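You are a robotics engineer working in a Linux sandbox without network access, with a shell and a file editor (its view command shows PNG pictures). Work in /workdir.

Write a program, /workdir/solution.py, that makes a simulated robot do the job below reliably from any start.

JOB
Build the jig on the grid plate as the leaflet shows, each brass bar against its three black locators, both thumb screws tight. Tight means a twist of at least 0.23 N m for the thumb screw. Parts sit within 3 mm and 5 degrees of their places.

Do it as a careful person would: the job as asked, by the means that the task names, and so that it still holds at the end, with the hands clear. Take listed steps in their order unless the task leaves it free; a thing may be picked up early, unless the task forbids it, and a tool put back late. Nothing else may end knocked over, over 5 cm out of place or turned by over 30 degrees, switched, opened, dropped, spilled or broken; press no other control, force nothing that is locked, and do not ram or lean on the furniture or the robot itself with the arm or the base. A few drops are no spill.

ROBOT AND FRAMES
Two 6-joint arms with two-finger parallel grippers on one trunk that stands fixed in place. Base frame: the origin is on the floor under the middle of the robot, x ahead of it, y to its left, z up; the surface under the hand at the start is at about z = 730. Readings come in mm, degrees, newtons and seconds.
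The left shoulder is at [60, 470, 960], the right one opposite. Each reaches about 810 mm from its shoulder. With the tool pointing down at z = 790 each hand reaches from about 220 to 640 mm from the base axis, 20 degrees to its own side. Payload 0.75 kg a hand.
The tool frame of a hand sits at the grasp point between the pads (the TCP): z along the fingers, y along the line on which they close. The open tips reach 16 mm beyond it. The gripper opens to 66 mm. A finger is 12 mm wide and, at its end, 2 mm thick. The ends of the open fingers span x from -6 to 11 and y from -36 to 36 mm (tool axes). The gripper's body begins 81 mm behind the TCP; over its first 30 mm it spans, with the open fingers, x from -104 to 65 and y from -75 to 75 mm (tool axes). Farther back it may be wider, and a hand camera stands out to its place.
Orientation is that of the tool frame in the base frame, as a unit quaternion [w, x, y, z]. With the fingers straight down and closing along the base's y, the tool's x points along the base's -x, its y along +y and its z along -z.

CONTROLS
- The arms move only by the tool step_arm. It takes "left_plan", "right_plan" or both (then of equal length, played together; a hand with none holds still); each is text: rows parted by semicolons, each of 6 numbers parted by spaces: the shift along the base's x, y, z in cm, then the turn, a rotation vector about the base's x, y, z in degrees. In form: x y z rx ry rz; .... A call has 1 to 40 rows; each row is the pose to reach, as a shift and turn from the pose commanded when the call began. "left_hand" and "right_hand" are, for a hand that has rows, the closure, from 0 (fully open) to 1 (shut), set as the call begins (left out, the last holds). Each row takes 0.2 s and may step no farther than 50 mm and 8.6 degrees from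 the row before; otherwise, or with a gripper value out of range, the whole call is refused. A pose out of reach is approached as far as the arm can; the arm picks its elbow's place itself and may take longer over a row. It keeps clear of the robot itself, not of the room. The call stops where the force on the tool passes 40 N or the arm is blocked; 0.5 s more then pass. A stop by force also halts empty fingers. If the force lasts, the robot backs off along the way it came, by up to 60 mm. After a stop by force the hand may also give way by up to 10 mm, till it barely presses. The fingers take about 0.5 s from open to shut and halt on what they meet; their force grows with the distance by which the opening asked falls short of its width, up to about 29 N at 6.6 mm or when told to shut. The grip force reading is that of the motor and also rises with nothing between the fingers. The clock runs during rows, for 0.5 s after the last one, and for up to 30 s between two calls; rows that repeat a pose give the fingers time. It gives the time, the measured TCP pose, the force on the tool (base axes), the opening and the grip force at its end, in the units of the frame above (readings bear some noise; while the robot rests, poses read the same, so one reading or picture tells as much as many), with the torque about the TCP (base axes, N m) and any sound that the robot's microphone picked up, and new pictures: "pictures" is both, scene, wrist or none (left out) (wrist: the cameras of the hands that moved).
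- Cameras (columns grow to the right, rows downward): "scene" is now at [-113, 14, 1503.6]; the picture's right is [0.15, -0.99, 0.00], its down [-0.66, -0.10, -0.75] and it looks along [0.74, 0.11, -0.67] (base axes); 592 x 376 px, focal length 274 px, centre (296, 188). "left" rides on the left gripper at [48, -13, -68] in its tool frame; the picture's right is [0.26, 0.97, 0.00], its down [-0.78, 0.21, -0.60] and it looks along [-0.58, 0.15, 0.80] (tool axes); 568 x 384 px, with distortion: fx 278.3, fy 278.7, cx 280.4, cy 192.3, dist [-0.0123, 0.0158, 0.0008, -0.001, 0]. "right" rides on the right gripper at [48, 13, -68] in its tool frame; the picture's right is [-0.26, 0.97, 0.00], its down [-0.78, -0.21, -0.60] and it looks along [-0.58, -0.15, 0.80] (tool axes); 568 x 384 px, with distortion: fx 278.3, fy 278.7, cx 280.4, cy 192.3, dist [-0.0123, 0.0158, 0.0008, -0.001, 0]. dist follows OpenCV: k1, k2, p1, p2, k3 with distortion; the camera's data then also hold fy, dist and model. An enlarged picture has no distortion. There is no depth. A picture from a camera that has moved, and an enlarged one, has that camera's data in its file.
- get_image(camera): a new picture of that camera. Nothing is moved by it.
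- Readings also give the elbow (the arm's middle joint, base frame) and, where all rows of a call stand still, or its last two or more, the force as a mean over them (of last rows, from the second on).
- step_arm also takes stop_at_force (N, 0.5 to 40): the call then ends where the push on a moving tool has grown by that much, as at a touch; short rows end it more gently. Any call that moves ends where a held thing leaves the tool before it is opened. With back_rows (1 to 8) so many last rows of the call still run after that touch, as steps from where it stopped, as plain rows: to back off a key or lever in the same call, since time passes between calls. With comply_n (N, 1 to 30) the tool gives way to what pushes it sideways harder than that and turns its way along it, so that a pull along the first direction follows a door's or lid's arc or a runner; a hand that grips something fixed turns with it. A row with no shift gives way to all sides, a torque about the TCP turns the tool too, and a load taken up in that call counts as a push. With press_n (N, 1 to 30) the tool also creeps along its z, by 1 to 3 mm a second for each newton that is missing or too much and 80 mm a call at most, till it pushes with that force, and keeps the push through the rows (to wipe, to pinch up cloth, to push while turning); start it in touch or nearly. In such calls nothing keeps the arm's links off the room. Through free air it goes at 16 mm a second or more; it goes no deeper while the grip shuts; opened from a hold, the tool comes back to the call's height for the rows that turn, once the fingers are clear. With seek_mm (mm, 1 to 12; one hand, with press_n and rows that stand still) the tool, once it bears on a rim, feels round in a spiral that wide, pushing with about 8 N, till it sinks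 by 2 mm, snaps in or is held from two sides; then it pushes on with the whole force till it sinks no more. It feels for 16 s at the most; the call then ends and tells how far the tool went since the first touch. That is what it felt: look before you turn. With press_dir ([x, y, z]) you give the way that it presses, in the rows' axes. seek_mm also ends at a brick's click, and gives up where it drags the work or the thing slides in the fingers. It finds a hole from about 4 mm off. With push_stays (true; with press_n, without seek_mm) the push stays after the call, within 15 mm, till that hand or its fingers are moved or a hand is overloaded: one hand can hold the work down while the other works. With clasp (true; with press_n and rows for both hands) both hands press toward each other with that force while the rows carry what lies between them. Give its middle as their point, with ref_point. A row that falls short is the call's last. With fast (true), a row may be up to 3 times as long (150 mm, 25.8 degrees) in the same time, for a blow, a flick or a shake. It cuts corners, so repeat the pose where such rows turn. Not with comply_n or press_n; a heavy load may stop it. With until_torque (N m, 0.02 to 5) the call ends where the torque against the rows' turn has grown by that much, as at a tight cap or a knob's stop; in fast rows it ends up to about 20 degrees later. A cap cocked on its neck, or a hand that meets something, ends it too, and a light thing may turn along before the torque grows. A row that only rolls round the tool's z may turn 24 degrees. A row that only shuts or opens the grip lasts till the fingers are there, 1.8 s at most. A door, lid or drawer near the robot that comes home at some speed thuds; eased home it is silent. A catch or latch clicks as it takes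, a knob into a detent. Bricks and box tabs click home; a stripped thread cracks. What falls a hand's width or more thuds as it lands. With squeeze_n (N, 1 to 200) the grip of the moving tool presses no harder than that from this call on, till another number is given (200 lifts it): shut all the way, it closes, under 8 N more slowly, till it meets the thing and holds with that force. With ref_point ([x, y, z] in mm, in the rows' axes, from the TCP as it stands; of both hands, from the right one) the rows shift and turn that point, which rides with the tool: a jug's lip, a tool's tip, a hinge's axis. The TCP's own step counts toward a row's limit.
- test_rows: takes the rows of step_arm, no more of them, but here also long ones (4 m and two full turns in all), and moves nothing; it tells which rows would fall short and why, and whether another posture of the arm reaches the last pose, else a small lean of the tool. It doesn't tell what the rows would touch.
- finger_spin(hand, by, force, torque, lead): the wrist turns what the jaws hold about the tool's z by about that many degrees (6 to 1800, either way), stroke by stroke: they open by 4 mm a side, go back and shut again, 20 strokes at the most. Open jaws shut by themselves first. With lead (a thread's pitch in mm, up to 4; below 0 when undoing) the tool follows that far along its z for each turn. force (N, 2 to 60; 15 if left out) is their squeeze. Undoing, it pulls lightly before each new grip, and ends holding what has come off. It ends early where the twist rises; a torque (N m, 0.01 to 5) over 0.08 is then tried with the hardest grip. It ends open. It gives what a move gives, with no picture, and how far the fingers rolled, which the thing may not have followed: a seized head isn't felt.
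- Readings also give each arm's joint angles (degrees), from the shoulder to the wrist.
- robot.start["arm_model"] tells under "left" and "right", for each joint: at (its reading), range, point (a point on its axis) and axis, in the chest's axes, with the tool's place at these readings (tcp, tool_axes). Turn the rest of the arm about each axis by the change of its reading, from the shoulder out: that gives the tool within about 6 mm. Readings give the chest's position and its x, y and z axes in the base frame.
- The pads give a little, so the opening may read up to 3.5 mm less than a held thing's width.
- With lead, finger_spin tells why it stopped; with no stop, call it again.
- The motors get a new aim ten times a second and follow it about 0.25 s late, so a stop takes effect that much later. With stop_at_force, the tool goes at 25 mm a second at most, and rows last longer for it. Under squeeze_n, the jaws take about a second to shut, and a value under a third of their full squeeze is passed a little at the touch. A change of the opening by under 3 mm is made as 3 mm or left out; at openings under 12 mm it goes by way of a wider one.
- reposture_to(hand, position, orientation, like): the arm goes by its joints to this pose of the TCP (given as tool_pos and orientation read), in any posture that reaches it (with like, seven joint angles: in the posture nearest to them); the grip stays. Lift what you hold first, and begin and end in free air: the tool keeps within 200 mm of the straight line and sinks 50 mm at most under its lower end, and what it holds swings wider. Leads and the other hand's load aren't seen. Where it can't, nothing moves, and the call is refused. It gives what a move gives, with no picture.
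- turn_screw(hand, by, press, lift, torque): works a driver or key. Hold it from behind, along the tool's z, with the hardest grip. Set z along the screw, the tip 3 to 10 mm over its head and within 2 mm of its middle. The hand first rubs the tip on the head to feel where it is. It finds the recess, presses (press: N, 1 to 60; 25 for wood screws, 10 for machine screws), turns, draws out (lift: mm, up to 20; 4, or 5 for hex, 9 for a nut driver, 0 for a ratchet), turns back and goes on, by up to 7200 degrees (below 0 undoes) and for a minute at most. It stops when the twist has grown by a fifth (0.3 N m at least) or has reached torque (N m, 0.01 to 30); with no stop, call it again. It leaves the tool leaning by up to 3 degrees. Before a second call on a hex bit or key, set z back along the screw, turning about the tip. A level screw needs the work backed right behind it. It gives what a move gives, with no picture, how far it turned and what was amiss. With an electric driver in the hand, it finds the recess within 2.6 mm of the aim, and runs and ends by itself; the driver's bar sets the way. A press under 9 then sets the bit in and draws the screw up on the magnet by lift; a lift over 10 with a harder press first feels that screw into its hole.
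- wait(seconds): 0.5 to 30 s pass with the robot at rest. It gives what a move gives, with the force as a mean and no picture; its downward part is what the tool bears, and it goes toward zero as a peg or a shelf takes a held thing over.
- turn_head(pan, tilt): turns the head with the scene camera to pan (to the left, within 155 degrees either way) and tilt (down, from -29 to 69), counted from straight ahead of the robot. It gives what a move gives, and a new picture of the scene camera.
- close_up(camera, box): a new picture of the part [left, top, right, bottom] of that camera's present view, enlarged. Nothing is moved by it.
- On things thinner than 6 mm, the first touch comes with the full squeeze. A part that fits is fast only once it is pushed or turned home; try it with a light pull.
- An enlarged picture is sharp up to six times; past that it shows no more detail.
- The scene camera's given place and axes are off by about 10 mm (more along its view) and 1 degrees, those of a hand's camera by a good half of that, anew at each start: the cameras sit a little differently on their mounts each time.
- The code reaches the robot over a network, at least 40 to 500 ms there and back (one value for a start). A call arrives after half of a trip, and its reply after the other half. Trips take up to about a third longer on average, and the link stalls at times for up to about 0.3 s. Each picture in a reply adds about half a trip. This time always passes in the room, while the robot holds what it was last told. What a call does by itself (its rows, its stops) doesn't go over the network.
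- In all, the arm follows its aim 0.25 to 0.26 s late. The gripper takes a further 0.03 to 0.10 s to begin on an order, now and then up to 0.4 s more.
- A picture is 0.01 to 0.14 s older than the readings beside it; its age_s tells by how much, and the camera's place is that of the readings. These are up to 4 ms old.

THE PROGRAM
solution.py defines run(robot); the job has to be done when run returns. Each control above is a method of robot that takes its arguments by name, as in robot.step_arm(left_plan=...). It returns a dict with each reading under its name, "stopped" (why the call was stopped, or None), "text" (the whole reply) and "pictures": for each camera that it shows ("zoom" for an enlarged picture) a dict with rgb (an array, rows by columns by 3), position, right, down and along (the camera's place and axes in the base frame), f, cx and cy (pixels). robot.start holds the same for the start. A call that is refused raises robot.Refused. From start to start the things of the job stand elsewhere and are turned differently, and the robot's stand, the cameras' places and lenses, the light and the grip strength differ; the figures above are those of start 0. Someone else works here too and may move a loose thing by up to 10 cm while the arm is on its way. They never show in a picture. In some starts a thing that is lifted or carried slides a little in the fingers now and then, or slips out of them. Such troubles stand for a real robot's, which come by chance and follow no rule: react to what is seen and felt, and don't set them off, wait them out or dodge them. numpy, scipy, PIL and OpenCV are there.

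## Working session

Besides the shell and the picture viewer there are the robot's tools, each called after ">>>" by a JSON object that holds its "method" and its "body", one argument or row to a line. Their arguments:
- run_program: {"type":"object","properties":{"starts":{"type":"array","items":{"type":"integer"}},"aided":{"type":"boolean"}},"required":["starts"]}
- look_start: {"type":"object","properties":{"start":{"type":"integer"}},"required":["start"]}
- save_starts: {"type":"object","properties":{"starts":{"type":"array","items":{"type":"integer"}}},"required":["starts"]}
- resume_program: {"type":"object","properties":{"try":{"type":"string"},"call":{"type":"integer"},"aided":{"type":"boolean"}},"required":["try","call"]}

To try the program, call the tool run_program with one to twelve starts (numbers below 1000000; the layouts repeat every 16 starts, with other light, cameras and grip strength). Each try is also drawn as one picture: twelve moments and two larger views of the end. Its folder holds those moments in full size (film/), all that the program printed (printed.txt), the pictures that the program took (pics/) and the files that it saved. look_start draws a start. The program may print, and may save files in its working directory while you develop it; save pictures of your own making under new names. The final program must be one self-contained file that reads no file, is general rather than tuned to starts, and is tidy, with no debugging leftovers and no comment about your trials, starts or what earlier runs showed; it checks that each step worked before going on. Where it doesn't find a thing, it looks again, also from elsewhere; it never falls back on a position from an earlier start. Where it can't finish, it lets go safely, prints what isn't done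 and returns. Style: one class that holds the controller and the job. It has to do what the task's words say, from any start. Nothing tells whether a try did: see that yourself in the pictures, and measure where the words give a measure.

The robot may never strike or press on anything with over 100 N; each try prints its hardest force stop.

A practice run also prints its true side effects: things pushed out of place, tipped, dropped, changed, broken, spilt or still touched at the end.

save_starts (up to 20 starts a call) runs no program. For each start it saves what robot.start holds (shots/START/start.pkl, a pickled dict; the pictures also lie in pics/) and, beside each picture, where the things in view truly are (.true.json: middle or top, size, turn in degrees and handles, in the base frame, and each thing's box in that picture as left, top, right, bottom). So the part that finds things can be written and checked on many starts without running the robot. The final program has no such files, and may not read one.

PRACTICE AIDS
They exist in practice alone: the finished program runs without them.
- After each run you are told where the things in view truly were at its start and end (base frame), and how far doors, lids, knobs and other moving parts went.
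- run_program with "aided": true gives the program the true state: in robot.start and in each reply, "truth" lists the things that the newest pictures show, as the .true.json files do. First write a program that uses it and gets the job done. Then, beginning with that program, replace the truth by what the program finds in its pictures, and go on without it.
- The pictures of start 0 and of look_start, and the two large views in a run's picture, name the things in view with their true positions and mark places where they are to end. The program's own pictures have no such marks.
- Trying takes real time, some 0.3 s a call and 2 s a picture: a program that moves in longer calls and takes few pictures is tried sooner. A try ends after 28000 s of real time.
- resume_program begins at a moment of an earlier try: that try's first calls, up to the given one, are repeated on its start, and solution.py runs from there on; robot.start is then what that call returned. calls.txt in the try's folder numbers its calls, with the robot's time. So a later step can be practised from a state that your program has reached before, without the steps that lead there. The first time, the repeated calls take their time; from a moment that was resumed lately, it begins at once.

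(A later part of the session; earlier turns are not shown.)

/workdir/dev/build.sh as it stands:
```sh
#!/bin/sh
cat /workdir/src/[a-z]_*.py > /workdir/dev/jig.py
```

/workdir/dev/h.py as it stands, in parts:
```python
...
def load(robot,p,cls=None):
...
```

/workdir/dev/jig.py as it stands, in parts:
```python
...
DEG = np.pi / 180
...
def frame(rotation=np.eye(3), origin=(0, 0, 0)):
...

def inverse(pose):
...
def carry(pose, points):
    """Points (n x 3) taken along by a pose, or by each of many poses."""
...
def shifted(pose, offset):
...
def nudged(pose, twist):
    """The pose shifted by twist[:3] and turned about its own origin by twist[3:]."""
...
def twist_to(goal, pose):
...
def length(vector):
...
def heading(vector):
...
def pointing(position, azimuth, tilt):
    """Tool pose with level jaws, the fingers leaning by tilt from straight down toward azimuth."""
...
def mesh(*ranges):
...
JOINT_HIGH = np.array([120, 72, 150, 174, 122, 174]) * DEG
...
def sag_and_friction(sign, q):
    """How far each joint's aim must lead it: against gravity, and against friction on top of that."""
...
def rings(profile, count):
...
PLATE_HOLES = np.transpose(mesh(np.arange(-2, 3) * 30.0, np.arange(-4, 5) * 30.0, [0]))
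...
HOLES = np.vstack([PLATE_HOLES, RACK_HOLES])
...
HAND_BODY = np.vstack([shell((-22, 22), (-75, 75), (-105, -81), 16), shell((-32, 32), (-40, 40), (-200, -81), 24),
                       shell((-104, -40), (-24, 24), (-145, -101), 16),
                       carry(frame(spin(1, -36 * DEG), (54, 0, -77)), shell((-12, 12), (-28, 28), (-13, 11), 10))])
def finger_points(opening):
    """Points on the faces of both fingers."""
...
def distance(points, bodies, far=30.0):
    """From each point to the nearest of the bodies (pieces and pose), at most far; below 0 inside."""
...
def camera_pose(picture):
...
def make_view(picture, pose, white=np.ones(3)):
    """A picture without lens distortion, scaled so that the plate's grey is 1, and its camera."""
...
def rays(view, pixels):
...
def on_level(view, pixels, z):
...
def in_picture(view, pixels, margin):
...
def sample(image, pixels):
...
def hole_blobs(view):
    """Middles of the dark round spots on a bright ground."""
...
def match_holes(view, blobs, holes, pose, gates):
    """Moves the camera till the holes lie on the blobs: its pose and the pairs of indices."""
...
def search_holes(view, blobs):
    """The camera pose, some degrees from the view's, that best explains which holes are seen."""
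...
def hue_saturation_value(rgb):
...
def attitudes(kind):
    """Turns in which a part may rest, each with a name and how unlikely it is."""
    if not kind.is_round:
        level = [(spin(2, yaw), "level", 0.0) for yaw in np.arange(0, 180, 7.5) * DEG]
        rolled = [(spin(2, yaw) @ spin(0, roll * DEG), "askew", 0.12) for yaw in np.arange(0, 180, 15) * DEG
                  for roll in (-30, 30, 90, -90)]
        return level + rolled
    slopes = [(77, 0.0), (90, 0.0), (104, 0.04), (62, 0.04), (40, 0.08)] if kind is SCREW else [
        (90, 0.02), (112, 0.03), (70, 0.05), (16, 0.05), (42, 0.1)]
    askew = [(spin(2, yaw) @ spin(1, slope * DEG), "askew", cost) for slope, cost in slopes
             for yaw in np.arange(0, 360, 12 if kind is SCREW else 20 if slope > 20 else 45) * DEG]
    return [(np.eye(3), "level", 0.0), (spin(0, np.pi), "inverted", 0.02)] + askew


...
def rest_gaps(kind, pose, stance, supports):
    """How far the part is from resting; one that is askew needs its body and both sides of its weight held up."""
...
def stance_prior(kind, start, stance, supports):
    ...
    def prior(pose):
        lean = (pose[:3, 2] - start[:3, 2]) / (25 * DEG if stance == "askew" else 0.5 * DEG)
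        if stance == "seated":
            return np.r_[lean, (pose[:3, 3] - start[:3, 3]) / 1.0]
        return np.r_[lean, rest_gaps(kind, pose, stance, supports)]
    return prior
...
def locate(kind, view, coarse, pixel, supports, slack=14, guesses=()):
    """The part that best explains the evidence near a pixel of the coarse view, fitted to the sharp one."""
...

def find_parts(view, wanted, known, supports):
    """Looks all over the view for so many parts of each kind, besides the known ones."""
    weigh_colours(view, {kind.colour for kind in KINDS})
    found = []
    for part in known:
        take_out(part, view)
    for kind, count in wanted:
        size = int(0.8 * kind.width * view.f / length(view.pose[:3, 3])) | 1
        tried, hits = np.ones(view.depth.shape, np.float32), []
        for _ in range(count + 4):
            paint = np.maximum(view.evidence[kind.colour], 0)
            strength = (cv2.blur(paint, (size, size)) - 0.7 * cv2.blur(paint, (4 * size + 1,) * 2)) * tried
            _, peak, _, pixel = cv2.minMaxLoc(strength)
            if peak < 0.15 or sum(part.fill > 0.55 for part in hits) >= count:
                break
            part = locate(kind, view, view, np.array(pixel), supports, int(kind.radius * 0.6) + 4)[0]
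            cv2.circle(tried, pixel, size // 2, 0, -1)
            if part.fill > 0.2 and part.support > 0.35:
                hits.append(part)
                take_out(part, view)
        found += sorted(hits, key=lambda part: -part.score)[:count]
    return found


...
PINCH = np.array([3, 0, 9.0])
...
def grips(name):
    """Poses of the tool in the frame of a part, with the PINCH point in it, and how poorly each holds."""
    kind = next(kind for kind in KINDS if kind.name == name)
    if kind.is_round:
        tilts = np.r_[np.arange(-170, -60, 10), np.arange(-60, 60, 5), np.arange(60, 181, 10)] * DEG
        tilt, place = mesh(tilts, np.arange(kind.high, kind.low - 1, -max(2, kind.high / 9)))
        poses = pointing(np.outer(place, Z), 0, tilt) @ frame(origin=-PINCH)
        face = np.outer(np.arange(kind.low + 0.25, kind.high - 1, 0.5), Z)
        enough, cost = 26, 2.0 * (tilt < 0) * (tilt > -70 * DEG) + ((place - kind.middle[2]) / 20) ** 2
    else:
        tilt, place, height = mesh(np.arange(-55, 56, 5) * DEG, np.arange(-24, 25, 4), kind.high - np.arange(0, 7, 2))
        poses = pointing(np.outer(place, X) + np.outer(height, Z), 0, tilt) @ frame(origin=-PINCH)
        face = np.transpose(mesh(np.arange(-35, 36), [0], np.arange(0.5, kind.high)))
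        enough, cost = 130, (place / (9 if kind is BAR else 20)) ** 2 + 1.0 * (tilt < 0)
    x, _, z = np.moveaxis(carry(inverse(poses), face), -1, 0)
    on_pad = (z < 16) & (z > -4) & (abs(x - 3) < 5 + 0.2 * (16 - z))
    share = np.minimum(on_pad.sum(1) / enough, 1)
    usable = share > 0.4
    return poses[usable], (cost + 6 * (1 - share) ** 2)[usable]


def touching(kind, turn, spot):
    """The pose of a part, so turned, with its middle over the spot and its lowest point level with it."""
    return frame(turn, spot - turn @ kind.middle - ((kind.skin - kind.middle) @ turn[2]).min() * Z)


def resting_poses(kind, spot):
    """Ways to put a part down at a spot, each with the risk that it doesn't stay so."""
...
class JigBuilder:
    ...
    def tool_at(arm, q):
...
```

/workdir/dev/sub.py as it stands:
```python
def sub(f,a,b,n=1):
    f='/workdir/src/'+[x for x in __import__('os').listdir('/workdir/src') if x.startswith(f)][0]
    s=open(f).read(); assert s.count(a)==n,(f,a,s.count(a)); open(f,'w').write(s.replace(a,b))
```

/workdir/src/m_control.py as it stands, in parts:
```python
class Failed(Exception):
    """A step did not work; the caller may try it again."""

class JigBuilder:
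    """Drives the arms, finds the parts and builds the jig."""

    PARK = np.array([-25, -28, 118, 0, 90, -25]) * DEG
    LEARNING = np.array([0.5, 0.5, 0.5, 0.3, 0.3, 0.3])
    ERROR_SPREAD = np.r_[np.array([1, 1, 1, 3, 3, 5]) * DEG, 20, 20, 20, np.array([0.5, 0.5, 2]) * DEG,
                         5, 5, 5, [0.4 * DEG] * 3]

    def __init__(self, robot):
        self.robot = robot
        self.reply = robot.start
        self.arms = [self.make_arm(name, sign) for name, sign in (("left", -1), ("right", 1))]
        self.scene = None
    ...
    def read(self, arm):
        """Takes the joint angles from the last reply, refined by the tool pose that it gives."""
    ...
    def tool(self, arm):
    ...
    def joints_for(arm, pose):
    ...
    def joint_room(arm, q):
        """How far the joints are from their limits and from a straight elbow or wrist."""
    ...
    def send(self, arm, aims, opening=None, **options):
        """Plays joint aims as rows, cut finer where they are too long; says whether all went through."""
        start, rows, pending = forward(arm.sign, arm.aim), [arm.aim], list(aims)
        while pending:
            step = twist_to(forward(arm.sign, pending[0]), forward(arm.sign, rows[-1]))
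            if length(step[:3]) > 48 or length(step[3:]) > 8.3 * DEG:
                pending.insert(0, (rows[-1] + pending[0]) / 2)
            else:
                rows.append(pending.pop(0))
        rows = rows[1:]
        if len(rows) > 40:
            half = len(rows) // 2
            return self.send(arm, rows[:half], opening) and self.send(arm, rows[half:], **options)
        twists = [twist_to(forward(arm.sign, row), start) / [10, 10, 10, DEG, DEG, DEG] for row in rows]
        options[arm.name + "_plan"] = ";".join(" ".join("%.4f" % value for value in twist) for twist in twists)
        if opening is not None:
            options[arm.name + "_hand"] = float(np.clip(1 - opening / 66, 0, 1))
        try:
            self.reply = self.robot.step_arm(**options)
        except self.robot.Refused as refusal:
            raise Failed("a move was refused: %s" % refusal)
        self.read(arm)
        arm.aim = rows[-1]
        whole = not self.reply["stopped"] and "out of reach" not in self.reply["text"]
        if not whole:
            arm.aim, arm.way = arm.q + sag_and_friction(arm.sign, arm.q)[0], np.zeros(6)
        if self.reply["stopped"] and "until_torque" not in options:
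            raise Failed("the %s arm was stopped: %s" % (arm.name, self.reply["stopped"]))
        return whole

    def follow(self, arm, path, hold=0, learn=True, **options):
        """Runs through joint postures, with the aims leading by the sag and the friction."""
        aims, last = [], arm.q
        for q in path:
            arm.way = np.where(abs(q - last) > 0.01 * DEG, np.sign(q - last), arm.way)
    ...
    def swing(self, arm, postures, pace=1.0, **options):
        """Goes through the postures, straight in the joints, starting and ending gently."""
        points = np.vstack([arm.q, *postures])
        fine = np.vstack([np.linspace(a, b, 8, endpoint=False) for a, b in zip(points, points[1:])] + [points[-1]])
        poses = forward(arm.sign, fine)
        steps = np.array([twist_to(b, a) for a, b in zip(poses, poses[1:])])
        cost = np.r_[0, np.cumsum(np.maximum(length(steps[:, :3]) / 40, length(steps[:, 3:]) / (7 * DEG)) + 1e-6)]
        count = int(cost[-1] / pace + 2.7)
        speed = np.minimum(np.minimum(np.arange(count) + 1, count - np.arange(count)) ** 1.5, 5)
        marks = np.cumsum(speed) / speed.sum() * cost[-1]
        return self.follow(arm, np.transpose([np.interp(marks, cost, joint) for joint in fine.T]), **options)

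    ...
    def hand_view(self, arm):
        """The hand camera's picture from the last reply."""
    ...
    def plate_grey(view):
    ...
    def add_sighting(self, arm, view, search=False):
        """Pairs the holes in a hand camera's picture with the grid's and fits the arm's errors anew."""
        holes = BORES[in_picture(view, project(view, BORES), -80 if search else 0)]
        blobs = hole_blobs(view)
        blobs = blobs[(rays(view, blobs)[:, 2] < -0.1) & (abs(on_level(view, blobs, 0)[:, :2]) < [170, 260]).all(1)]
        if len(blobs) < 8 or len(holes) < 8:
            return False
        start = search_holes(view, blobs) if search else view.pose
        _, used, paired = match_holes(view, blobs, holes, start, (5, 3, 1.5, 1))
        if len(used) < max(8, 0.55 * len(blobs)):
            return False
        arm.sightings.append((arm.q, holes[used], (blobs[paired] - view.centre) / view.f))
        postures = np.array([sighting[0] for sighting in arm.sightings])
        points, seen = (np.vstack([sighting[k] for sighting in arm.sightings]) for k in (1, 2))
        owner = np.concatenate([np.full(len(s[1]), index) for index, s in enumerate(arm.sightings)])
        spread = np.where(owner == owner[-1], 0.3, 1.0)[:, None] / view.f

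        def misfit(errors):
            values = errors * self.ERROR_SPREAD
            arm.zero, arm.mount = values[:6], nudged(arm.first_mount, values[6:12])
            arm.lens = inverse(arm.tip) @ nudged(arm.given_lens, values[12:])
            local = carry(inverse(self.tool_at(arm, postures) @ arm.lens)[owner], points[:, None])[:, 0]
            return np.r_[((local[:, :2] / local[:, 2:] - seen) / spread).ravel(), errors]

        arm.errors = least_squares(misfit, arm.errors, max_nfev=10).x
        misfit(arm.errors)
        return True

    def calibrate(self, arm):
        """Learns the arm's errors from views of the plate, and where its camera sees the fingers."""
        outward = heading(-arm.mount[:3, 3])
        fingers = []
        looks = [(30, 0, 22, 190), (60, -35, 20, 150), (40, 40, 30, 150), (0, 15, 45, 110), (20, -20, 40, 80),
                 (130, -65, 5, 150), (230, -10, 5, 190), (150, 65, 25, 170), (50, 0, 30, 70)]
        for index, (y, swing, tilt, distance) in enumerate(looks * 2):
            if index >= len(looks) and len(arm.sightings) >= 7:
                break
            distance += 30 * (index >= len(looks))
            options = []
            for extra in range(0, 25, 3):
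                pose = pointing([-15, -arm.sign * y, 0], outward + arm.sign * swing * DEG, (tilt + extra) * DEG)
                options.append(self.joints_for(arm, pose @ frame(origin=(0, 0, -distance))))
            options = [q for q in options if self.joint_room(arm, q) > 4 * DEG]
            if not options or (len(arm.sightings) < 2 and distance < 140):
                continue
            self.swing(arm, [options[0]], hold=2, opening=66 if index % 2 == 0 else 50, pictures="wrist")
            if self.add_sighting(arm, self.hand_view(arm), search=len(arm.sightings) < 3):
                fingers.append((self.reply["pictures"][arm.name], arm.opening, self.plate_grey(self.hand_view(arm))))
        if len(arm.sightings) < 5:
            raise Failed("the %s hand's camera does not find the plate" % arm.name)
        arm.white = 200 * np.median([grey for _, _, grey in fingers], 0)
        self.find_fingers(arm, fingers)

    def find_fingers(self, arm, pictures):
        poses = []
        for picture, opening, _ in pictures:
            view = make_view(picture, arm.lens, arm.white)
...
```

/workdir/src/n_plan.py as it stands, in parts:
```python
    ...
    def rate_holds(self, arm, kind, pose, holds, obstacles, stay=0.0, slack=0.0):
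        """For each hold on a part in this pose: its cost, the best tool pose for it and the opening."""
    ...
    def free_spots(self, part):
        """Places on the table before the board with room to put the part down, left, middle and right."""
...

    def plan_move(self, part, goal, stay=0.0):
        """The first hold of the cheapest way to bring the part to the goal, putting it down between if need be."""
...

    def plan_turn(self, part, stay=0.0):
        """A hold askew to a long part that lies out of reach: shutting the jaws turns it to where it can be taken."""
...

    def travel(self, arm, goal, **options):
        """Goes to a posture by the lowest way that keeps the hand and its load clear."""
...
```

View /workdir/pics/a.png

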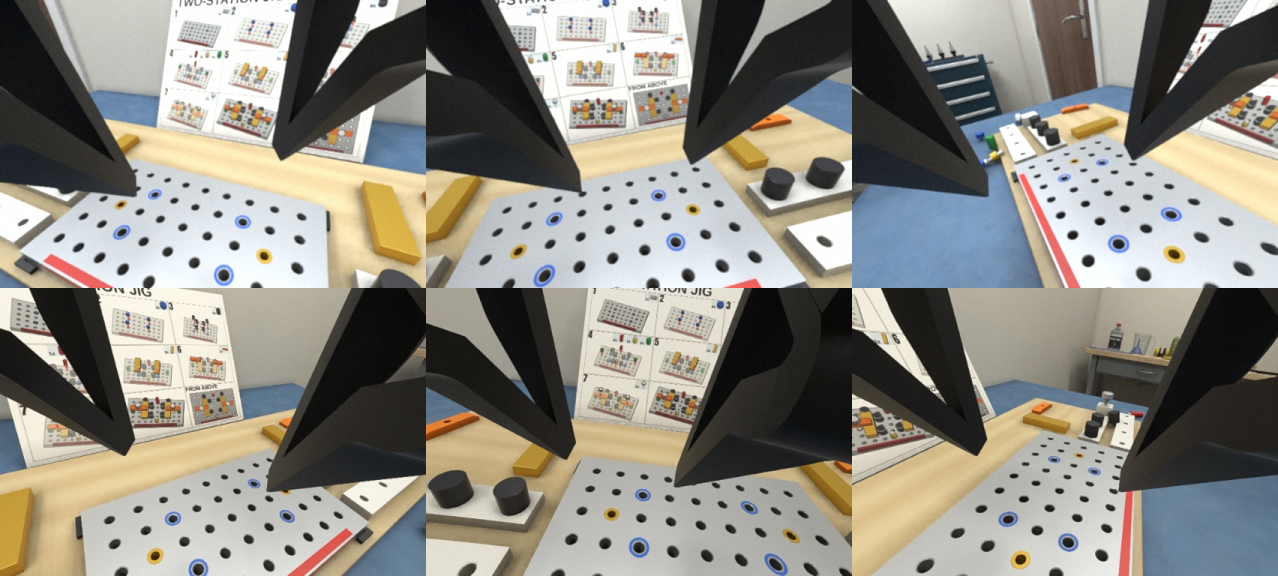

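```bash
cd /workdir; cat > /tmp/e1.py <<'E'
import sys; sys.path.insert(0,'/workdir/dev')
from sub import sub
sub('b','''BORES = HOLES''','''RINGED_HOLES = {"blue": np.transpose(mesh([-30, 30], [-60, 60], [0])), "brass": np.transpose(mesh([0], [-90, 90], [0]))}
BORES = HOLES''')
sub('c','''def search_holes(view, blobs):
    """The camera pose, some degrees from the view's, that best explains which holes are seen."""
    eye, tree, trials = view.pose[:3, 3], cKDTree(blobs), []
''','''def search_holes(view, blobs):
    """The camera pose, some degrees from the view's, that best explains which holes and rings are seen."""
    eye, tree, trials = view.pose[:3, 3], cKDTree(blobs), []
    bright = 0.4 * np.percentile(view.rgb, 95)
    marks = (np.vstack(list(RINGED_HOLES.values()))[:, None] + rings([(0, 7.5)], 8)).reshape(-1, 3)

    def rated(pose):
        trial = seen_from(view, match_holes(view, blobs, PLATE_HOLES, pose, (7, 5, 4, 3, 2))[0])
        pixels = project(trial, HOLES)
        met = tree.query(pixels)[0] < 2
        blank = in_picture(view, pixels, 6) & (sample(view.rgb, pixels).mean(1) > bright)
        _, saturation, value = hue_saturation_value(sample(view.rgb, project(trial, marks)))
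        ringed = (saturation > 0.3) & (value > bright) & in_picture(view, project(trial, marks), 0)
        return met.sum() - np.sum(blank & ~met) + ringed.sum() / 4 - length(trial.pose[:3, 3] - eye) / 10, trial.pose

''')
sub('c','''                gaps = tree.query(project(Record(**{**vars(view), "pose": pose}), PLATE_HOLES))[0]
                trials.append((np.exp(-gaps ** 2 / 30).sum(), pose))
    best = (-np.inf, view.pose)
    for _, pose in sorted(trials, key=lambda trial: -trial[0])[:50]:
        pose = match_holes(view, blobs, PLATE_HOLES, pose, (7, 5, 4, 3, 2))[0]
        pixels = project(Record(**{**vars(view), "pose": pose}), HOLES)
        met = tree.query(pixels)[0] < 2
        blank = in_picture(view, pixels, 6) & (sample(view.rgb, pixels).mean(1) > 0.4 * np.percentile(view.rgb, 95))
        score = met.sum() - np.sum(blank & ~met) - length(pose[:3, 3] - eye) / 15
        best = max(best, (score, pose), key=lambda pair: pair[0])
    return best[1]
''','''                gaps = tree.query(project(seen_from(view, pose), PLATE_HOLES))[0]
                trials.append((np.exp(-gaps ** 2 / 30).sum(), pose))
    poses = [pose for _, pose in sorted(trials, key=itemgetter(0))[-50:]] + [view.pose]
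    pose = max(map(rated, poses), key=itemgetter(0))[1]
    return max((rated(shifted(pose, step)) for step in PLATE_HOLES[abs(PLATE_HOLES[:, 1]) < 70]), key=itemgetter(0))[1]
''')
sub('c','''def project(view, points):''','''def seen_from(view, pose):
    return Record(**{**vars(view), "pose": pose})


def project(view, points):''')
sub('c','''tree, trial = cKDTree(blobs), Record(**{**vars(view), "pose": pose})''','''tree, trial = cKDTree(blobs), seen_from(view, pose)''')
sub('c','''key=lambda pair: pair[0])''','''key=itemgetter(0))''')
sub('o','''key=lambda pair: pair[0])''','''key=itemgetter(0))''')
sub('a','''from functools import cache
''','''from functools import cache
from operator import itemgetter
''')
sub('d','''             "blue": length(abs(spots) - [30, 60, 0]) < 9.5, "brass": length(abs(spots) - [0, 90, 0]) < 9.5}''','''             **{colour: length(abs(spots) - holes[-1]) < 9.5 for colour, holes in RINGED_HOLES.items()}}''')
E
python3 /tmp/e1.py; sh dev/build.sh; cat > dev/t31.py <<'E'
import sys; sys.path.insert(0,'/workdir/dev')
from d import *
import glob,json
rng=np.random.default_rng(0)
for run,st in [('026_start10','s25.pkl'),('026_start0','s35.pkl'),('026_start3','s35.pkl'),('026_start5',None)]:
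    st=st if st and glob.glob('/workdir/runs/%s/%s'%(run,st)) else sorted(glob.glob('/workdir/runs/%s/s*.pkl'%run),key=lambda f:int(f.split('/s')[-1][:-4]))[0].split('/')[-1]
    b=load(None,run+'/'+st); W=b.deck[1]
    fs=[f for f in sorted(glob.glob('/workdir/runs/%s/pics/0*_[lr]*.json'%run)) if 5<int(f.split('/')[-1][:3])<44]
    for f in fs[:16]:
        p=json.load(open(f)); p['rgb']=cv2.imread(f[:-4]+'png')[...,::-1]
        view=make_view(p,W@camera_pose(p),200)
        blobs=hole_blobs(view); blobs=blobs[(rays(view,blobs)[:,2]<-0.1)&(abs(on_level(view,blobs,0)[:,:2])<[170,260]).all(1)]
        if len(blobs)<8: print(f[-22:],'few'); continue
        t=time.process_time(); pose=search_holes(view,blobs); t=time.process_time()-t
        tw=twist_to(pose,view.pose); ok=0
        for k in range(4):
            v=seen_from(view,nudged(pose,np.r_[rng.normal(0,9,3),rng.normal(0,3.5*DEG,3)]))
            ok+=length(search_holes(v,blobs)[:3,3]-pose[:3,3])<3
        print(run[4:],f[-14:-5],len(blobs),tw[:3].round(),(tw[3:]/DEG).round(1),ok,'%.1fs'%t)
E
OMP_NUM_THREADS=1 python3 dev/t31.py
```

```text
start10 /011_left 40 [ 12.  -4. -14.] [-0.5 -1.4 -0.9] 4 0.2s
start10 /013_left 36 [ 16.  -6. -14.] [-0.2 -0.8 -1.2] 4 0.1s
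start10 /014_left 41 [ 10.   1. -14.] [-0.9 -1.8 -0.4] 4 0.2s
start10 /016_left 37 [ 12.  -1. -13.] [-0.3 -1.8  0.2] 4 0.1s
start10 /017_left 39 [ 14.  -5. -13.] [-0.1 -0.7 -1. ] 4 0.1s
start10 /019_left 16 [ 20.  -4. -14.] [-0.1 -0.4 -1.3] 4 0.1s
start10 /020_left 17 [ 15.  -4. -15.] [-0.6 -1.3 -1.1] 4 0.1s
start10 /022_left 35 [ 13.  -4. -14.] [-0.4 -1.4 -0.7] 4 0.1s
start10 025_right 42 [ 19.   7. -20.] [-3.2 -1.2 -0.5] 4 0.1s
start10 026_right 39 [ 18.   8. -22.] [-2.6 -2.5 -0.9] 4 0.1s
start10 028_right 41 [ 19.   7. -21.] [-4.3  0.7  0.9] 4 0.2s
10/pics/029_right.json few
start10 031_right 14 [0. 0. 0.] [ 0.9 -0.1 12.2] 0 0.1s
start0 /011_left 45 [ -0. -11.  -1.] [ 1.9 -1.2 -0.7] 4 0.1s
start0 /013_left 38 [ -0. -15.  -0.] [ 1.7 -1.3 -0.7] 4 0.1s
start0 /014_left 46 [ 1. -8. -2.] [ 2.  -0.8 -1.1] 4 0.2s
start0 /016_left 40 [ -2. -11.  -4.] [ 1.7 -0.9 -1.8] 4 0.1s
start0 /017_left 40 [ -1. -14.  -2.] [ 1.6 -1.1 -1.6] 4 0.1s
start0 /019_left 25 [  1. -18.  -0.] [ 1.8 -1.2 -0.1] 4 0.1s
start0 /020_left 23 [ -1. -12.   1.] [ 1.8 -0.7 -0.7] 4 0.1s
start0 /022_left 45 [ 4. -7. -1.] [ 2.3 -0.3 -0.5] 4 0.2s
start0 /023_left 36 [ -1. -11.  -1.] [ 1.8 -0.9 -1.5] 4 0.1s
start0 026_right 44 [ 4. -3. -0.] [ 6.1  1.1 -3.6] 4 0.2s
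start0 028_right 35 [ 8. -4. -2.] [ 5.8  0.9 -2.8] 4 0.1s
start0 029_right 46 [ 0. -8. -1.] [ 5.3  1.3 -4.4] 4 0.2s
start0 031_right 42 [  7. -10.   2.] [ 4.2  1.5 -5.8] 4 0.1s
start0 032_right 38 [ 7. -5. -0.] [ 5.9  2.3 -3.1] 4 0.1s
start0 034_right 16 [12. -7. -2.] [ 5.1 -0.4 -2.5] 4 0.1s
start0 035_right 28 [ 3. -5. -6.] [ 6.  -0.8 -3.3] 4 0.1s
start3 /011_left 45 [-0. 14.  7.] [-2.9 -1.2 -4.4] 4 0.1s
start3 /013_left 39 [-5. 15.  8.] [-2.   1.4 -5.3] 4 0.1s
start3 /014_left 48 [ 4. 14.  7.] [-4.4 -3.2 -2.9] 4 0.2s
start3 /016_left 48 [ 8. 20.  8.] [-0.3 -4.4  0.2] 4 0.1s
start3 /017_left 38 [-2. 17.  6.] [ 0.4  0.3 -3.2] 4 0.1s
start3 /019_left 22 [-7. 15. 10.] [-4.1  1.3 -6. ] 4 0.1s
start3 /020_left 21 [-4. 17.  5.] [-5.  -0.4 -5.3] 4 0.1s
start3 /022_left 46 [ 3. 13.  5.] [-6.2 -3.  -3.9] 4 0.2s
start3 /023_left 44 [ 2. 16.  8.] [-1.9 -1.9 -2.9] 4 0.1s
start3 026_right 49 [ 0. 10.  1.] [ 2.5  2.8 -6.2] 4 0.2s
start3 028_right 38 [ 4. 10. -0.] [ 2.5  1.2 -6.5] 4 0.1s
start3 029_right 44 [-2.  7.  1.] [ 2.1  4.5 -5.5] 4 0.2s
start3 031_right 38 [ 2. 11.  1.] [ 4.1  4.7 -4.7] 4 0.1s
start3 032_right 43 [7. 9. 1.] [ 3.8  2.1 -6.3] 4 0.1s
start3 034_right 25 [ 5. 11.  1.] [ 1.   0.6 -6.5] 4 0.1s
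start3 035_right 36 [-2.  9.  0.] [ 2.1  1.2 -6.6] 4 0.1s
start5 /011_left 50 [ 15. -23.   8.] [-1.2  3.4  7.6] 4 0.1s
start5 /013_left 36 [ 19. -27.   7.] [-2.1  1.8  8. ] 4 0.1s
start5 /014_left 47 [ 14. -13.   6.] [-0.2  5.1  6.8] 4 0.2s
start5 /016_left 42 [ 12. -18.   4.] [-3.2  6.2  5.2] 4 0.2s
start5 /017_left 43 [ 17. -23.   4.] [-3.9  3.   7.2] 4 0.1s
start5 /019_left 26 [ 28. -29.   8.] [-0.2  1.1  8.1] 4 0.1s
start5 /020_left 19 [ 18. -25.   7.] [-0.4  1.6  8.1] 4 0.1s
start5 /022_left 46 [ 18. -10.   6.] [1.1 4.2 7.1] 4 0.2s
start5 /023_left 35 [ 14. -21.   5.] [-2.2  4.1  7.3] 4 0.1s
start5 026_right 38 [ 19. -16.  -3.] [-0.3 -1.3  0.1] 4 0.1s
start5 028_right 37 [ 21. -15.  -4.] [-0.4 -1.5  0.2] 4 0.1s
start5 029_right 44 [ 17. -19.  -3.] [-0.4 -1.  -0. ] 4 0.1s
start5 031_right 41 [ 18. -17.  -3.] [-0.7 -1.   0. ] 4 0.1s
start5 032_right 39 [ 20. -15.  -3.] [-0.2 -0.8  0.6] 4 0.1s
start5 034_right 19 [ 22. -16.  -4.] [-0.7 -1.4 -0. ] 4 0.1s
start5 035_right 26 [ 16. -17.  -5.] [-0.2 -1.6 -0.1] 4 0.1s
```

```bash
cd /workdir; cat > /tmp/t32.py <<'E'
import sys; sys.path.insert(0,'/workdir/dev')
from d import *
import glob
for run in ('026_start0','026_start3','026_start5','026_start10'):
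    st=sorted(glob.glob('/workdir/runs/%s/s*.pkl'%run),key=lambda f:int(f.split('/s')[-1][:-4]))[-1]
    b=load(None,st)
    for arm in b.arms:
        r=[]
        for q,pts,seen in arm.sightings:
            l=carry(inverse(b.tool_at(arm,q)@arm.lens),pts); r.append(np.sqrt((((l[:,:2]/l[:,2:]-seen)*278)**2).mean()))
        print(run,arm.name,arm.errors.round(1),'\n   ',np.round(r,1), twist_to(arm.tip,np.eye(4)).round(2))
E
python3 /tmp/t32.py
```

```text
026_start0 left [ 0.1 -0.   0.2 -0.7  0.  -0.   0.2 -0.7 -0.1  0.2 -0.2 -0.1  0.8 -0.6 -0.6  0.6  0.2  0. ] 
    [0.4 0.4 0.4 0.3 0.3 0.4 0.5 0.2 0.4 0.3 0.4 0.2 0.5 0.4 0.4 0.3] [ 0.69  0.75  1.81  0.   -0.   -0.  ]
026_start0 right [-0.2 -0.  -0.   1.3 -0.7  0.4  0.  -0.7 -0.   0.5  0.1 -0.5 -0.7  1.   1.  -1.9 -1.2 -0.1] 
    [0.3 0.3 0.3 0.2 0.2 0.9 0.4 0.3 0.5 0.5 0.5 0.6 0.3 0.2] [-1.05 -0.58  0.4   0.    0.   -0.  ]
026_start3 left [-0.3  0.7 -0.1  1.4 -0.8 -1.5 -0.5  0.5  0.4 -0.5 -1.   0.7  0.4 -0.1  0.1  0.6 -0.2  0.1] 
    [0.2 0.3 0.3 0.2 0.4 0.6 0.3 0.3 0.4 0.3 0.4 0.6 0.3] [-1.43  0.91  0.2  -0.    0.    0.  ]
026_start3 right [-0.1  0.3  0.2  0.5  0.3  1.2  0.4  0.3  0.2  1.  -0.5 -0.1  0.4  0.4  1.  -0.2 -1.2  0.1] 
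    [0.4 0.2 0.3 0.3 0.4 0.6 0.4 0.3 0.5 0.4 0.3 0.5] [-0.48  0.24  0.95  0.    0.   -0.  ]
026_start5 left [ 0.1  0.4  0.   0.1  0.4  1.7  1.7 -0.7 -0.2 -0.9 -0.5 -0.2  0.6 -1.1 -2.1 -0.8  1.  -0.1] 
    [0.3 0.3 0.3 0.2 0.2 0.3 0.3 0.2 0.2 0.4 0.4 0.5 0.1] [-0.45  0.3   0.79  0.    0.    0.  ]
026_start5 right [-0.1  0.2 -0.  -0.3 -0.1 -0.   0.8 -0.7 -0.2 -0.4 -0.6 -0.2 -0.2  0.4  0.  -0.1 -0.8 -0. ] 
    [0.2 0.4 0.2 0.2 0.4 0.5 0.4 0.1 0.4 0.5 0.4 0.3] [-0.91 -0.5  -0.71 -0.    0.    0.  ]
026_start10 left [-0.   0.1 -0.3  0.1 -0.3 -0.2  0.7  0.3 -1.2 -0.1 -0.6  0.  -0.8 -1.9 -0.8 -0.9  0.4  0.2] 
    [0.3 0.2 0.3 0.3 0.3 0.5 0.3 0.2] [-1.89  0.12 -1.11 -0.    0.    0.  ]
026_start10 right [ 0.3  3.2 -4.4 -2.   0.6  0.7  2.5 -1.2  6.1  2.4  3.1  0.6 15.7  5.1 21.6  3.8  1.8  0. ] 
    [1.2 1.1 0.2] [0. 0. 0. 0. 0. 0.]
```

```bash
cd /workdir; cat > /tmp/e2.py <<'E'
import sys; sys.path.insert(0,'/workdir/dev')
from sub import sub
# ---- control
sub('m','''class JigBuilder:''','''class Blocked(Failed):
    """A move ended early because of the force on the tool."""


class JigBuilder:''')
sub('m','''            if length(step[:3]) > 48 or length(step[3:]) > 8.3 * DEG:
                pending.insert(0, (rows[-1] + pending[0]) / 2)
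            else:
                rows.append(pending.pop(0))
''','''            if length(step[:3]) > 60 or length(step[3:]) > 20 * DEG:
                pending.insert(0, (rows[-1] + pending[0]) / 2)
            else:
                rows.append(pending.pop(0))
                if length(step[:3]) > 49 or length(step[3:]) > 8.4 * DEG:
                    options["fast"] = True
''')
sub('m','''        """Plays joint aims as rows, cut finer where they are too long; says whether all went through."""''','''        """Plays joint aims as rows, cut finer where they are too long."""''')
sub('m','''            return self.send(arm, rows[:half], opening) and self.send(arm, rows[half:], **options)
''','''            self.send(arm, rows[:half], opening)
            return self.send(arm, rows[half:], **options)
''')
sub('m','''        whole = not self.reply["stopped"] and "out of reach" not in self.reply["text"]
        if not whole:
            arm.aim, arm.way = arm.q + sag_and_friction(arm.sign, arm.q)[0], np.zeros(6)
        if self.reply["stopped"] and "until_torque" not in options:
            raise Failed("the %s arm was stopped: %s" % (arm.name, self.reply["stopped"]))
        return whole

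    def follow(self, arm, path, hold=0, learn=True, **options):
        """Runs through joint postures, with the aims leading by the sag and the friction."""
        aims, last = [], arm.q
''','''        stopped = self.reply["stopped"]
        whole = not stopped and "out of reach" not in self.reply["text"]
        if not whole:
            arm.aim, arm.way = arm.q + sag_and_friction(arm.sign, arm.q)[0], np.zeros(6)
        if stopped:
            raise (Blocked if "force on the tool" in stopped else Failed)("the %s arm was %s" % (arm.name, stopped))
        return whole

    def follow(self, arm, path, wait=0, hold=0, learn=True, **options):
        """Runs through joint postures, the aims leading by sag and friction, with still rows before and after."""
        aims, last = [arm.aim] * wait, arm.q
''')
sub('m','''        """Plays joint aims as rows, cut finer where they are too long."""''','''        """Plays joint aims as rows, cut finer where they are too long; says whether all were in reach."""''')
sub('m','''        cost = np.r_[0, np.cumsum(np.maximum(length(steps[:, :3]) / 40, length(steps[:, 3:]) / (7 * DEG)) + 1e-6)]
''','''        rows = [length(steps[:, :3]) / 45, length(steps[:, 3:]) / (13 * DEG),
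                (abs(np.diff(fine, axis=0)) / self.JOINT_STEP).max(1)]
        cost = np.r_[0, np.cumsum(np.max(rows, 0) + 1e-6)]
''')
sub('m','''    LEARNING =''','''    JOINT_STEP = np.array([8, 7, 7, 16, 14, 20]) * DEG
    LEARNING =''')
sub('m','''        arm.errors = least_squares(misfit, arm.errors, max_nfev=10).x
        misfit(arm.errors)
        return True
''','''        fit = least_squares(misfit, arm.errors, max_nfev=10)
        agrees = abs(fit.x).max() < 5 and fit.fun[:2 * len(owner)].std() < 1.5
        if agrees:
            arm.errors = fit.x
        else:
            arm.sightings.pop()
        misfit(arm.errors)
        return agrees
''')
a=open('/workdir/src/m_control.py').read(); i=a.index('    def calibrate'); j=a.index('    def find_fingers')
sub('m',a[i:j],'''    def view_plate(self, arm, raised):
        """Sights the plate from several sides, from afar at first; returns the pictures that were of use."""
        outward, pictures = heading(-arm.mount[:3, 3]), []
        looks = [(30, 0, 22, 190), (60, -35, 20, 150), (40, 40, 30, 150), (130, -65, 5, 150), (230, -10, 5, 190),
                 (150, 65, 25, 170), (0, 15, 45, 110), (20, -20, 40, 80), (50, 0, 30, 70)]
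        for y, swing, tilt, away in looks:
            poses = pointing([-15, -arm.sign * y, 0], outward + arm.sign * swing * DEG, (tilt + np.arange(0, 25, 3)) * DEG)
            postures = self.joints_for(arm, poses @ frame(origin=(0, 0, -away - raised)))
            postures = postures[self.joint_room(arm, postures) > 4 * DEG]
            if len(postures) and (len(arm.sightings) >= 3 or away > 140):
                self.travel(arm, postures[0], hold=2, opening=50 if len(pictures) % 2 else 66, pictures="wrist")
                view = self.hand_view(arm)
                if self.add_sighting(arm, view, search=len(arm.sightings) < 3):
                    pictures.append((self.reply["pictures"][arm.name], arm.opening, self.plate_grey(self.hand_view(arm))))
        return pictures

    def calibrate(self, arm):
        """Learns the arm's errors from views of the plate, and where its camera sees the fingers."""
        for raised in (0, 30, 60):
            arm.sightings, arm.errors = [], np.zeros(18)
            pictures = self.view_plate(arm, raised)
            if len(pictures) >= 5:
                arm.white = 200 * np.median([grey for _, _, grey in pictures], 0)
                return self.find_fingers(arm, pictures)
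        raise Failed("the %s hand's camera does not find the plate" % arm.name)

''')
# ---- planning
a=open('/workdir/src/n_plan.py').read(); i=a.index('    def plan_move'); j=a.index('    def plan_turn')
sub('n',a[i:j],'''    def plan_move(self, part, goal, rests, stay=0.0, slack=0.0):
        """The first hold of the cheapest way to bring the part to the goal, putting it down between if need be.

        The places for that are rated once and kept in the list rests.
        """
        kind, obstacles = part.kind, self.obstacles(part)
        holds, weakness = grips(kind.name)

        def rated(place, stay, slack):
            place.rates = [self.rate_holds(arm, kind, place.pose, holds, obstacles, stay, slack) for arm in self.arms]
            return place

        places = [rated(Record(pose=part.pose), stay, slack), rated(goal, 0, slack)]
        if not any(np.isfinite(rate.cost).any() for rate in places[0].rates):
            return None
        for detour in (False, True):
            if detour:
                rests[:] = rests or [rated(rest, 0, -0.8) for spot in self.free_spots(part)
                                     for rest in resting_poses(kind, spot)]
                places += [rest for rest in rests if not lies_at(part, rest.pose, 30, 15 * DEG)]
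            costs = np.array([[rate.cost for rate in place.rates] for place in places])
            moves = (costs[:, None] + costs + weakness).reshape(len(places), len(places), -1)
            legs = moves.min(2) + [0, 0, *(3 + place.risk for place in places[2:])]
            onward = dijkstra(np.where(np.isfinite(legs), legs + 0.01, 0).T, indices=1)
            first = 1 + np.argmin((legs[0] + onward)[1:])
            total = legs[0, first] + onward[first]
            if total < (np.inf if detour else 9 + stay):
                which, hold = divmod(moves[0, first].argmin(), len(holds))
                rate = places[0].rates[which]
                return Record(arm=self.arms[which], cost=total, tool=rate.tool[hold], opening=rate.opening[hold],
                              goal=places[first])
        return None

''')
a=open('/workdir/src/n_plan.py').read(); i=a.index('    def travel')
sub('n',a[i:],'''    def clear_way(self, arm, goal, rises):
        """The lowest way to a posture that keeps the hand and its load clear, and a pace for it."""
        points = np.vstack([HAND_BODY, finger_points(arm.opening)]
                           + ([carry(arm.held.in_hand, arm.held.kind.skin)] if arm.held else []))
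        obstacles, ways = self.obstacles(arm.held), []
        for rise, tuck in zip(*mesh(rises, [0, 12])):
            lift = np.array([0, -rise - tuck, 1.5 * tuck, 0, 0, 0]) * DEG
            way = [np.minimum(q + lift, JOINT_HIGH) for q in (arm.q, goal)] * bool(rise) + [goal]
            tools = self.tool_at(arm, np.vstack([np.linspace(a, b, 14) for a, b in zip([arm.q] + way, way)]))
            gaps = distance(carry(tools, points), obstacles).min(1)
            ends = np.minimum(*(gaps[k] + 0.15 * length(tools[:, :3, 3] - tools[k, :3, 3]) for k in (0, -1)))
            ways.append(((gaps - np.minimum(ends - 3, 22)).min(), way))
            if ways[-1][0] >= 0:
                return way, 1.0
        return max(ways, key=itemgetter(0))[1], 0.6

    def travel(self, arm, goal, **options):
        """Goes to a posture with the other arm out of the way; after a stop, once more, higher and slower."""
        for other in self.arms:
            if other is not arm and abs(other.q - self.PARK).max() > 8 * DEG:
                self.travel(other, self.PARK)
        try:
            self.swing(arm, *self.clear_way(arm, goal, [0, 4, 8, 13, 20]), **options)
        except Blocked as trouble:
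            print(trouble)
            self.swing(arm, self.clear_way(arm, goal, [8, 13, 20])[0], 0.4, **options)
''')
sub('e','''        tilt, place = mesh(tilts, np.arange(kind.high, kind.low - 1, -max(2, kind.high / 9)))
        poses = pointing(np.outer(place, Z), 0, tilt) @ frame(origin=-PINCH)
''','''        tilt, place, back = mesh(tilts, np.arange(kind.high, kind.low - 1, -max(2, kind.high / 8)), [0, 2.5])
        tilt, place, back = (values[(back == 0) | (abs(np.sin(tilt)) > 0.5)] for values in (tilt, place, back))
        poses = pointing(np.outer(place, Z), 0, tilt) @ frame(origin=-PINCH - np.outer(back, Z))
''')
sub('e','''((place - kind.middle[2]) / 20) ** 2
''','''((place - kind.middle[2]) / 20) ** 2 + 0.3 * back
''')
sub('e','''def touching(''','''def lies_at(part, pose, within, angle):
    """Whether the part has that pose, or one that looks the same."""
    turn = pose[:3, :3].T @ part.pose[:3, :3]
    upright = turn[2, 2] > np.cos(angle)
    aligned = part.kind.is_round or abs(turn[0, 0]) > np.cos(angle)
    return upright and aligned and length(part.pose[:3, 3] - pose[:3, 3]) < within


def touching(''')
# ---- finder
sub('d','''"askew", 0.12) for yaw''','''"askew", 0.25) for yaw''')
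sub('d','''        return np.r_[lean, rest_gaps(kind, pose, stance, supports)]''','''        return np.r_[lean, rest_gaps(kind, pose, stance, supports) / (1.0 if stance == "askew" else 0.3)]''')
sub('d','''def find_parts(view, wanted, known, supports):
    """Looks all over the view for so many parts of each kind, besides the known ones."""''','''def find_parts(view, wanted, known, supports, earlier=()):
    """Looks all over the view for so many parts of each kind, besides the known ones; earlier finds are guesses."""''')
sub('d','''            part = locate(kind, view, view, np.array(pixel), supports, int(kind.radius * 0.6) + 4)[0]
''','''            guesses = [part for part in earlier
                       if part.kind is kind and length(project(view, part.pose[:3, 3]) - pixel) < kind.radius]
            part = locate(kind, view, view, np.array(pixel), supports, int(kind.radius * 0.6) + 4, guesses)[0]
''')
E
python3 /tmp/e2.py; sh dev/build.sh; grep -n "def \|^[a-z]" dev/t11.py dev/t18.py dev/t19.py dev/t23.py | head -80; cat dev/t18.py
```

```text
dev/t11.py:1:from show import *
dev/t11.py:2:import pickle,time,sys
dev/t11.py:3:np.set_printoptions(precision=1,suppress=True,linewidth=200)
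dev/t11.py:6:for s in map(int,sys.argv[1:]):
dev/t11.py:19:cv2.imwrite('../pics/a.png',np.vstack(ims[:3])[...,::-1])
dev/t18.py:1:from h import *
dev/t18.py:3:for s,k,c in eval(sys.argv[1]):
dev/t18.py:9:while len(ims)%4: ims.append(ims[0]*0)
dev/t18.py:10:put('../pics/a.png',np.vstack([np.hstack(ims[i:i+4]) for i in range(0,len(ims),4)]))
dev/t19.py:1:from h import *
dev/t19.py:2:from scenes import PC
dev/t19.py:3:import os
dev/t19.py:5:def builder(s):
dev/t19.py:13:if __name__=='__main__':
dev/t23.py:1:from d import *
dev/t23.py:2:from t19 import builder
dev/t23.py:3:for s in map(int,sys.argv[1:]):
from h import *
S=pickle.load(open('scenes.pkl','rb')); ims=[]
for s,k,c in eval(sys.argv[1]):
    v,T=S[s]; v.blockers=[(FIXTURES,ORIGIN)]; weigh_colours(v,{k.colour,'steel'}); print(s,c)
    g=[Record(pose=frame(spin(1,-15*DEG),(-27.5,c[1],-7)),stance='askew',cost=.0499)] if k is LOCATOR else []
    u=project(v,np.array(c,float)).round(); P=locate(k,v,v,u,v.blockers,int(k.radius*.6)+4,guesses=g)
    for p in P[:int(sys.argv[2])]: print('   ',ps(p),'area %d sh %.2f score %d'%(p.area,p.shading,p.score),p.cost,rest_gaps(k,p.pose,p.stance,v.blockers))
    c=crop(v,np.array(c,float),60); ims.append(cv2.resize(draw(c,P[:1],3),(400,400)))
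while len(ims)%4: ims.append(ims[0]*0)
put('../pics/a.png',np.vstack([np.hstack(ims[i:i+4]) for i in range(0,len(ims),4)]))
```

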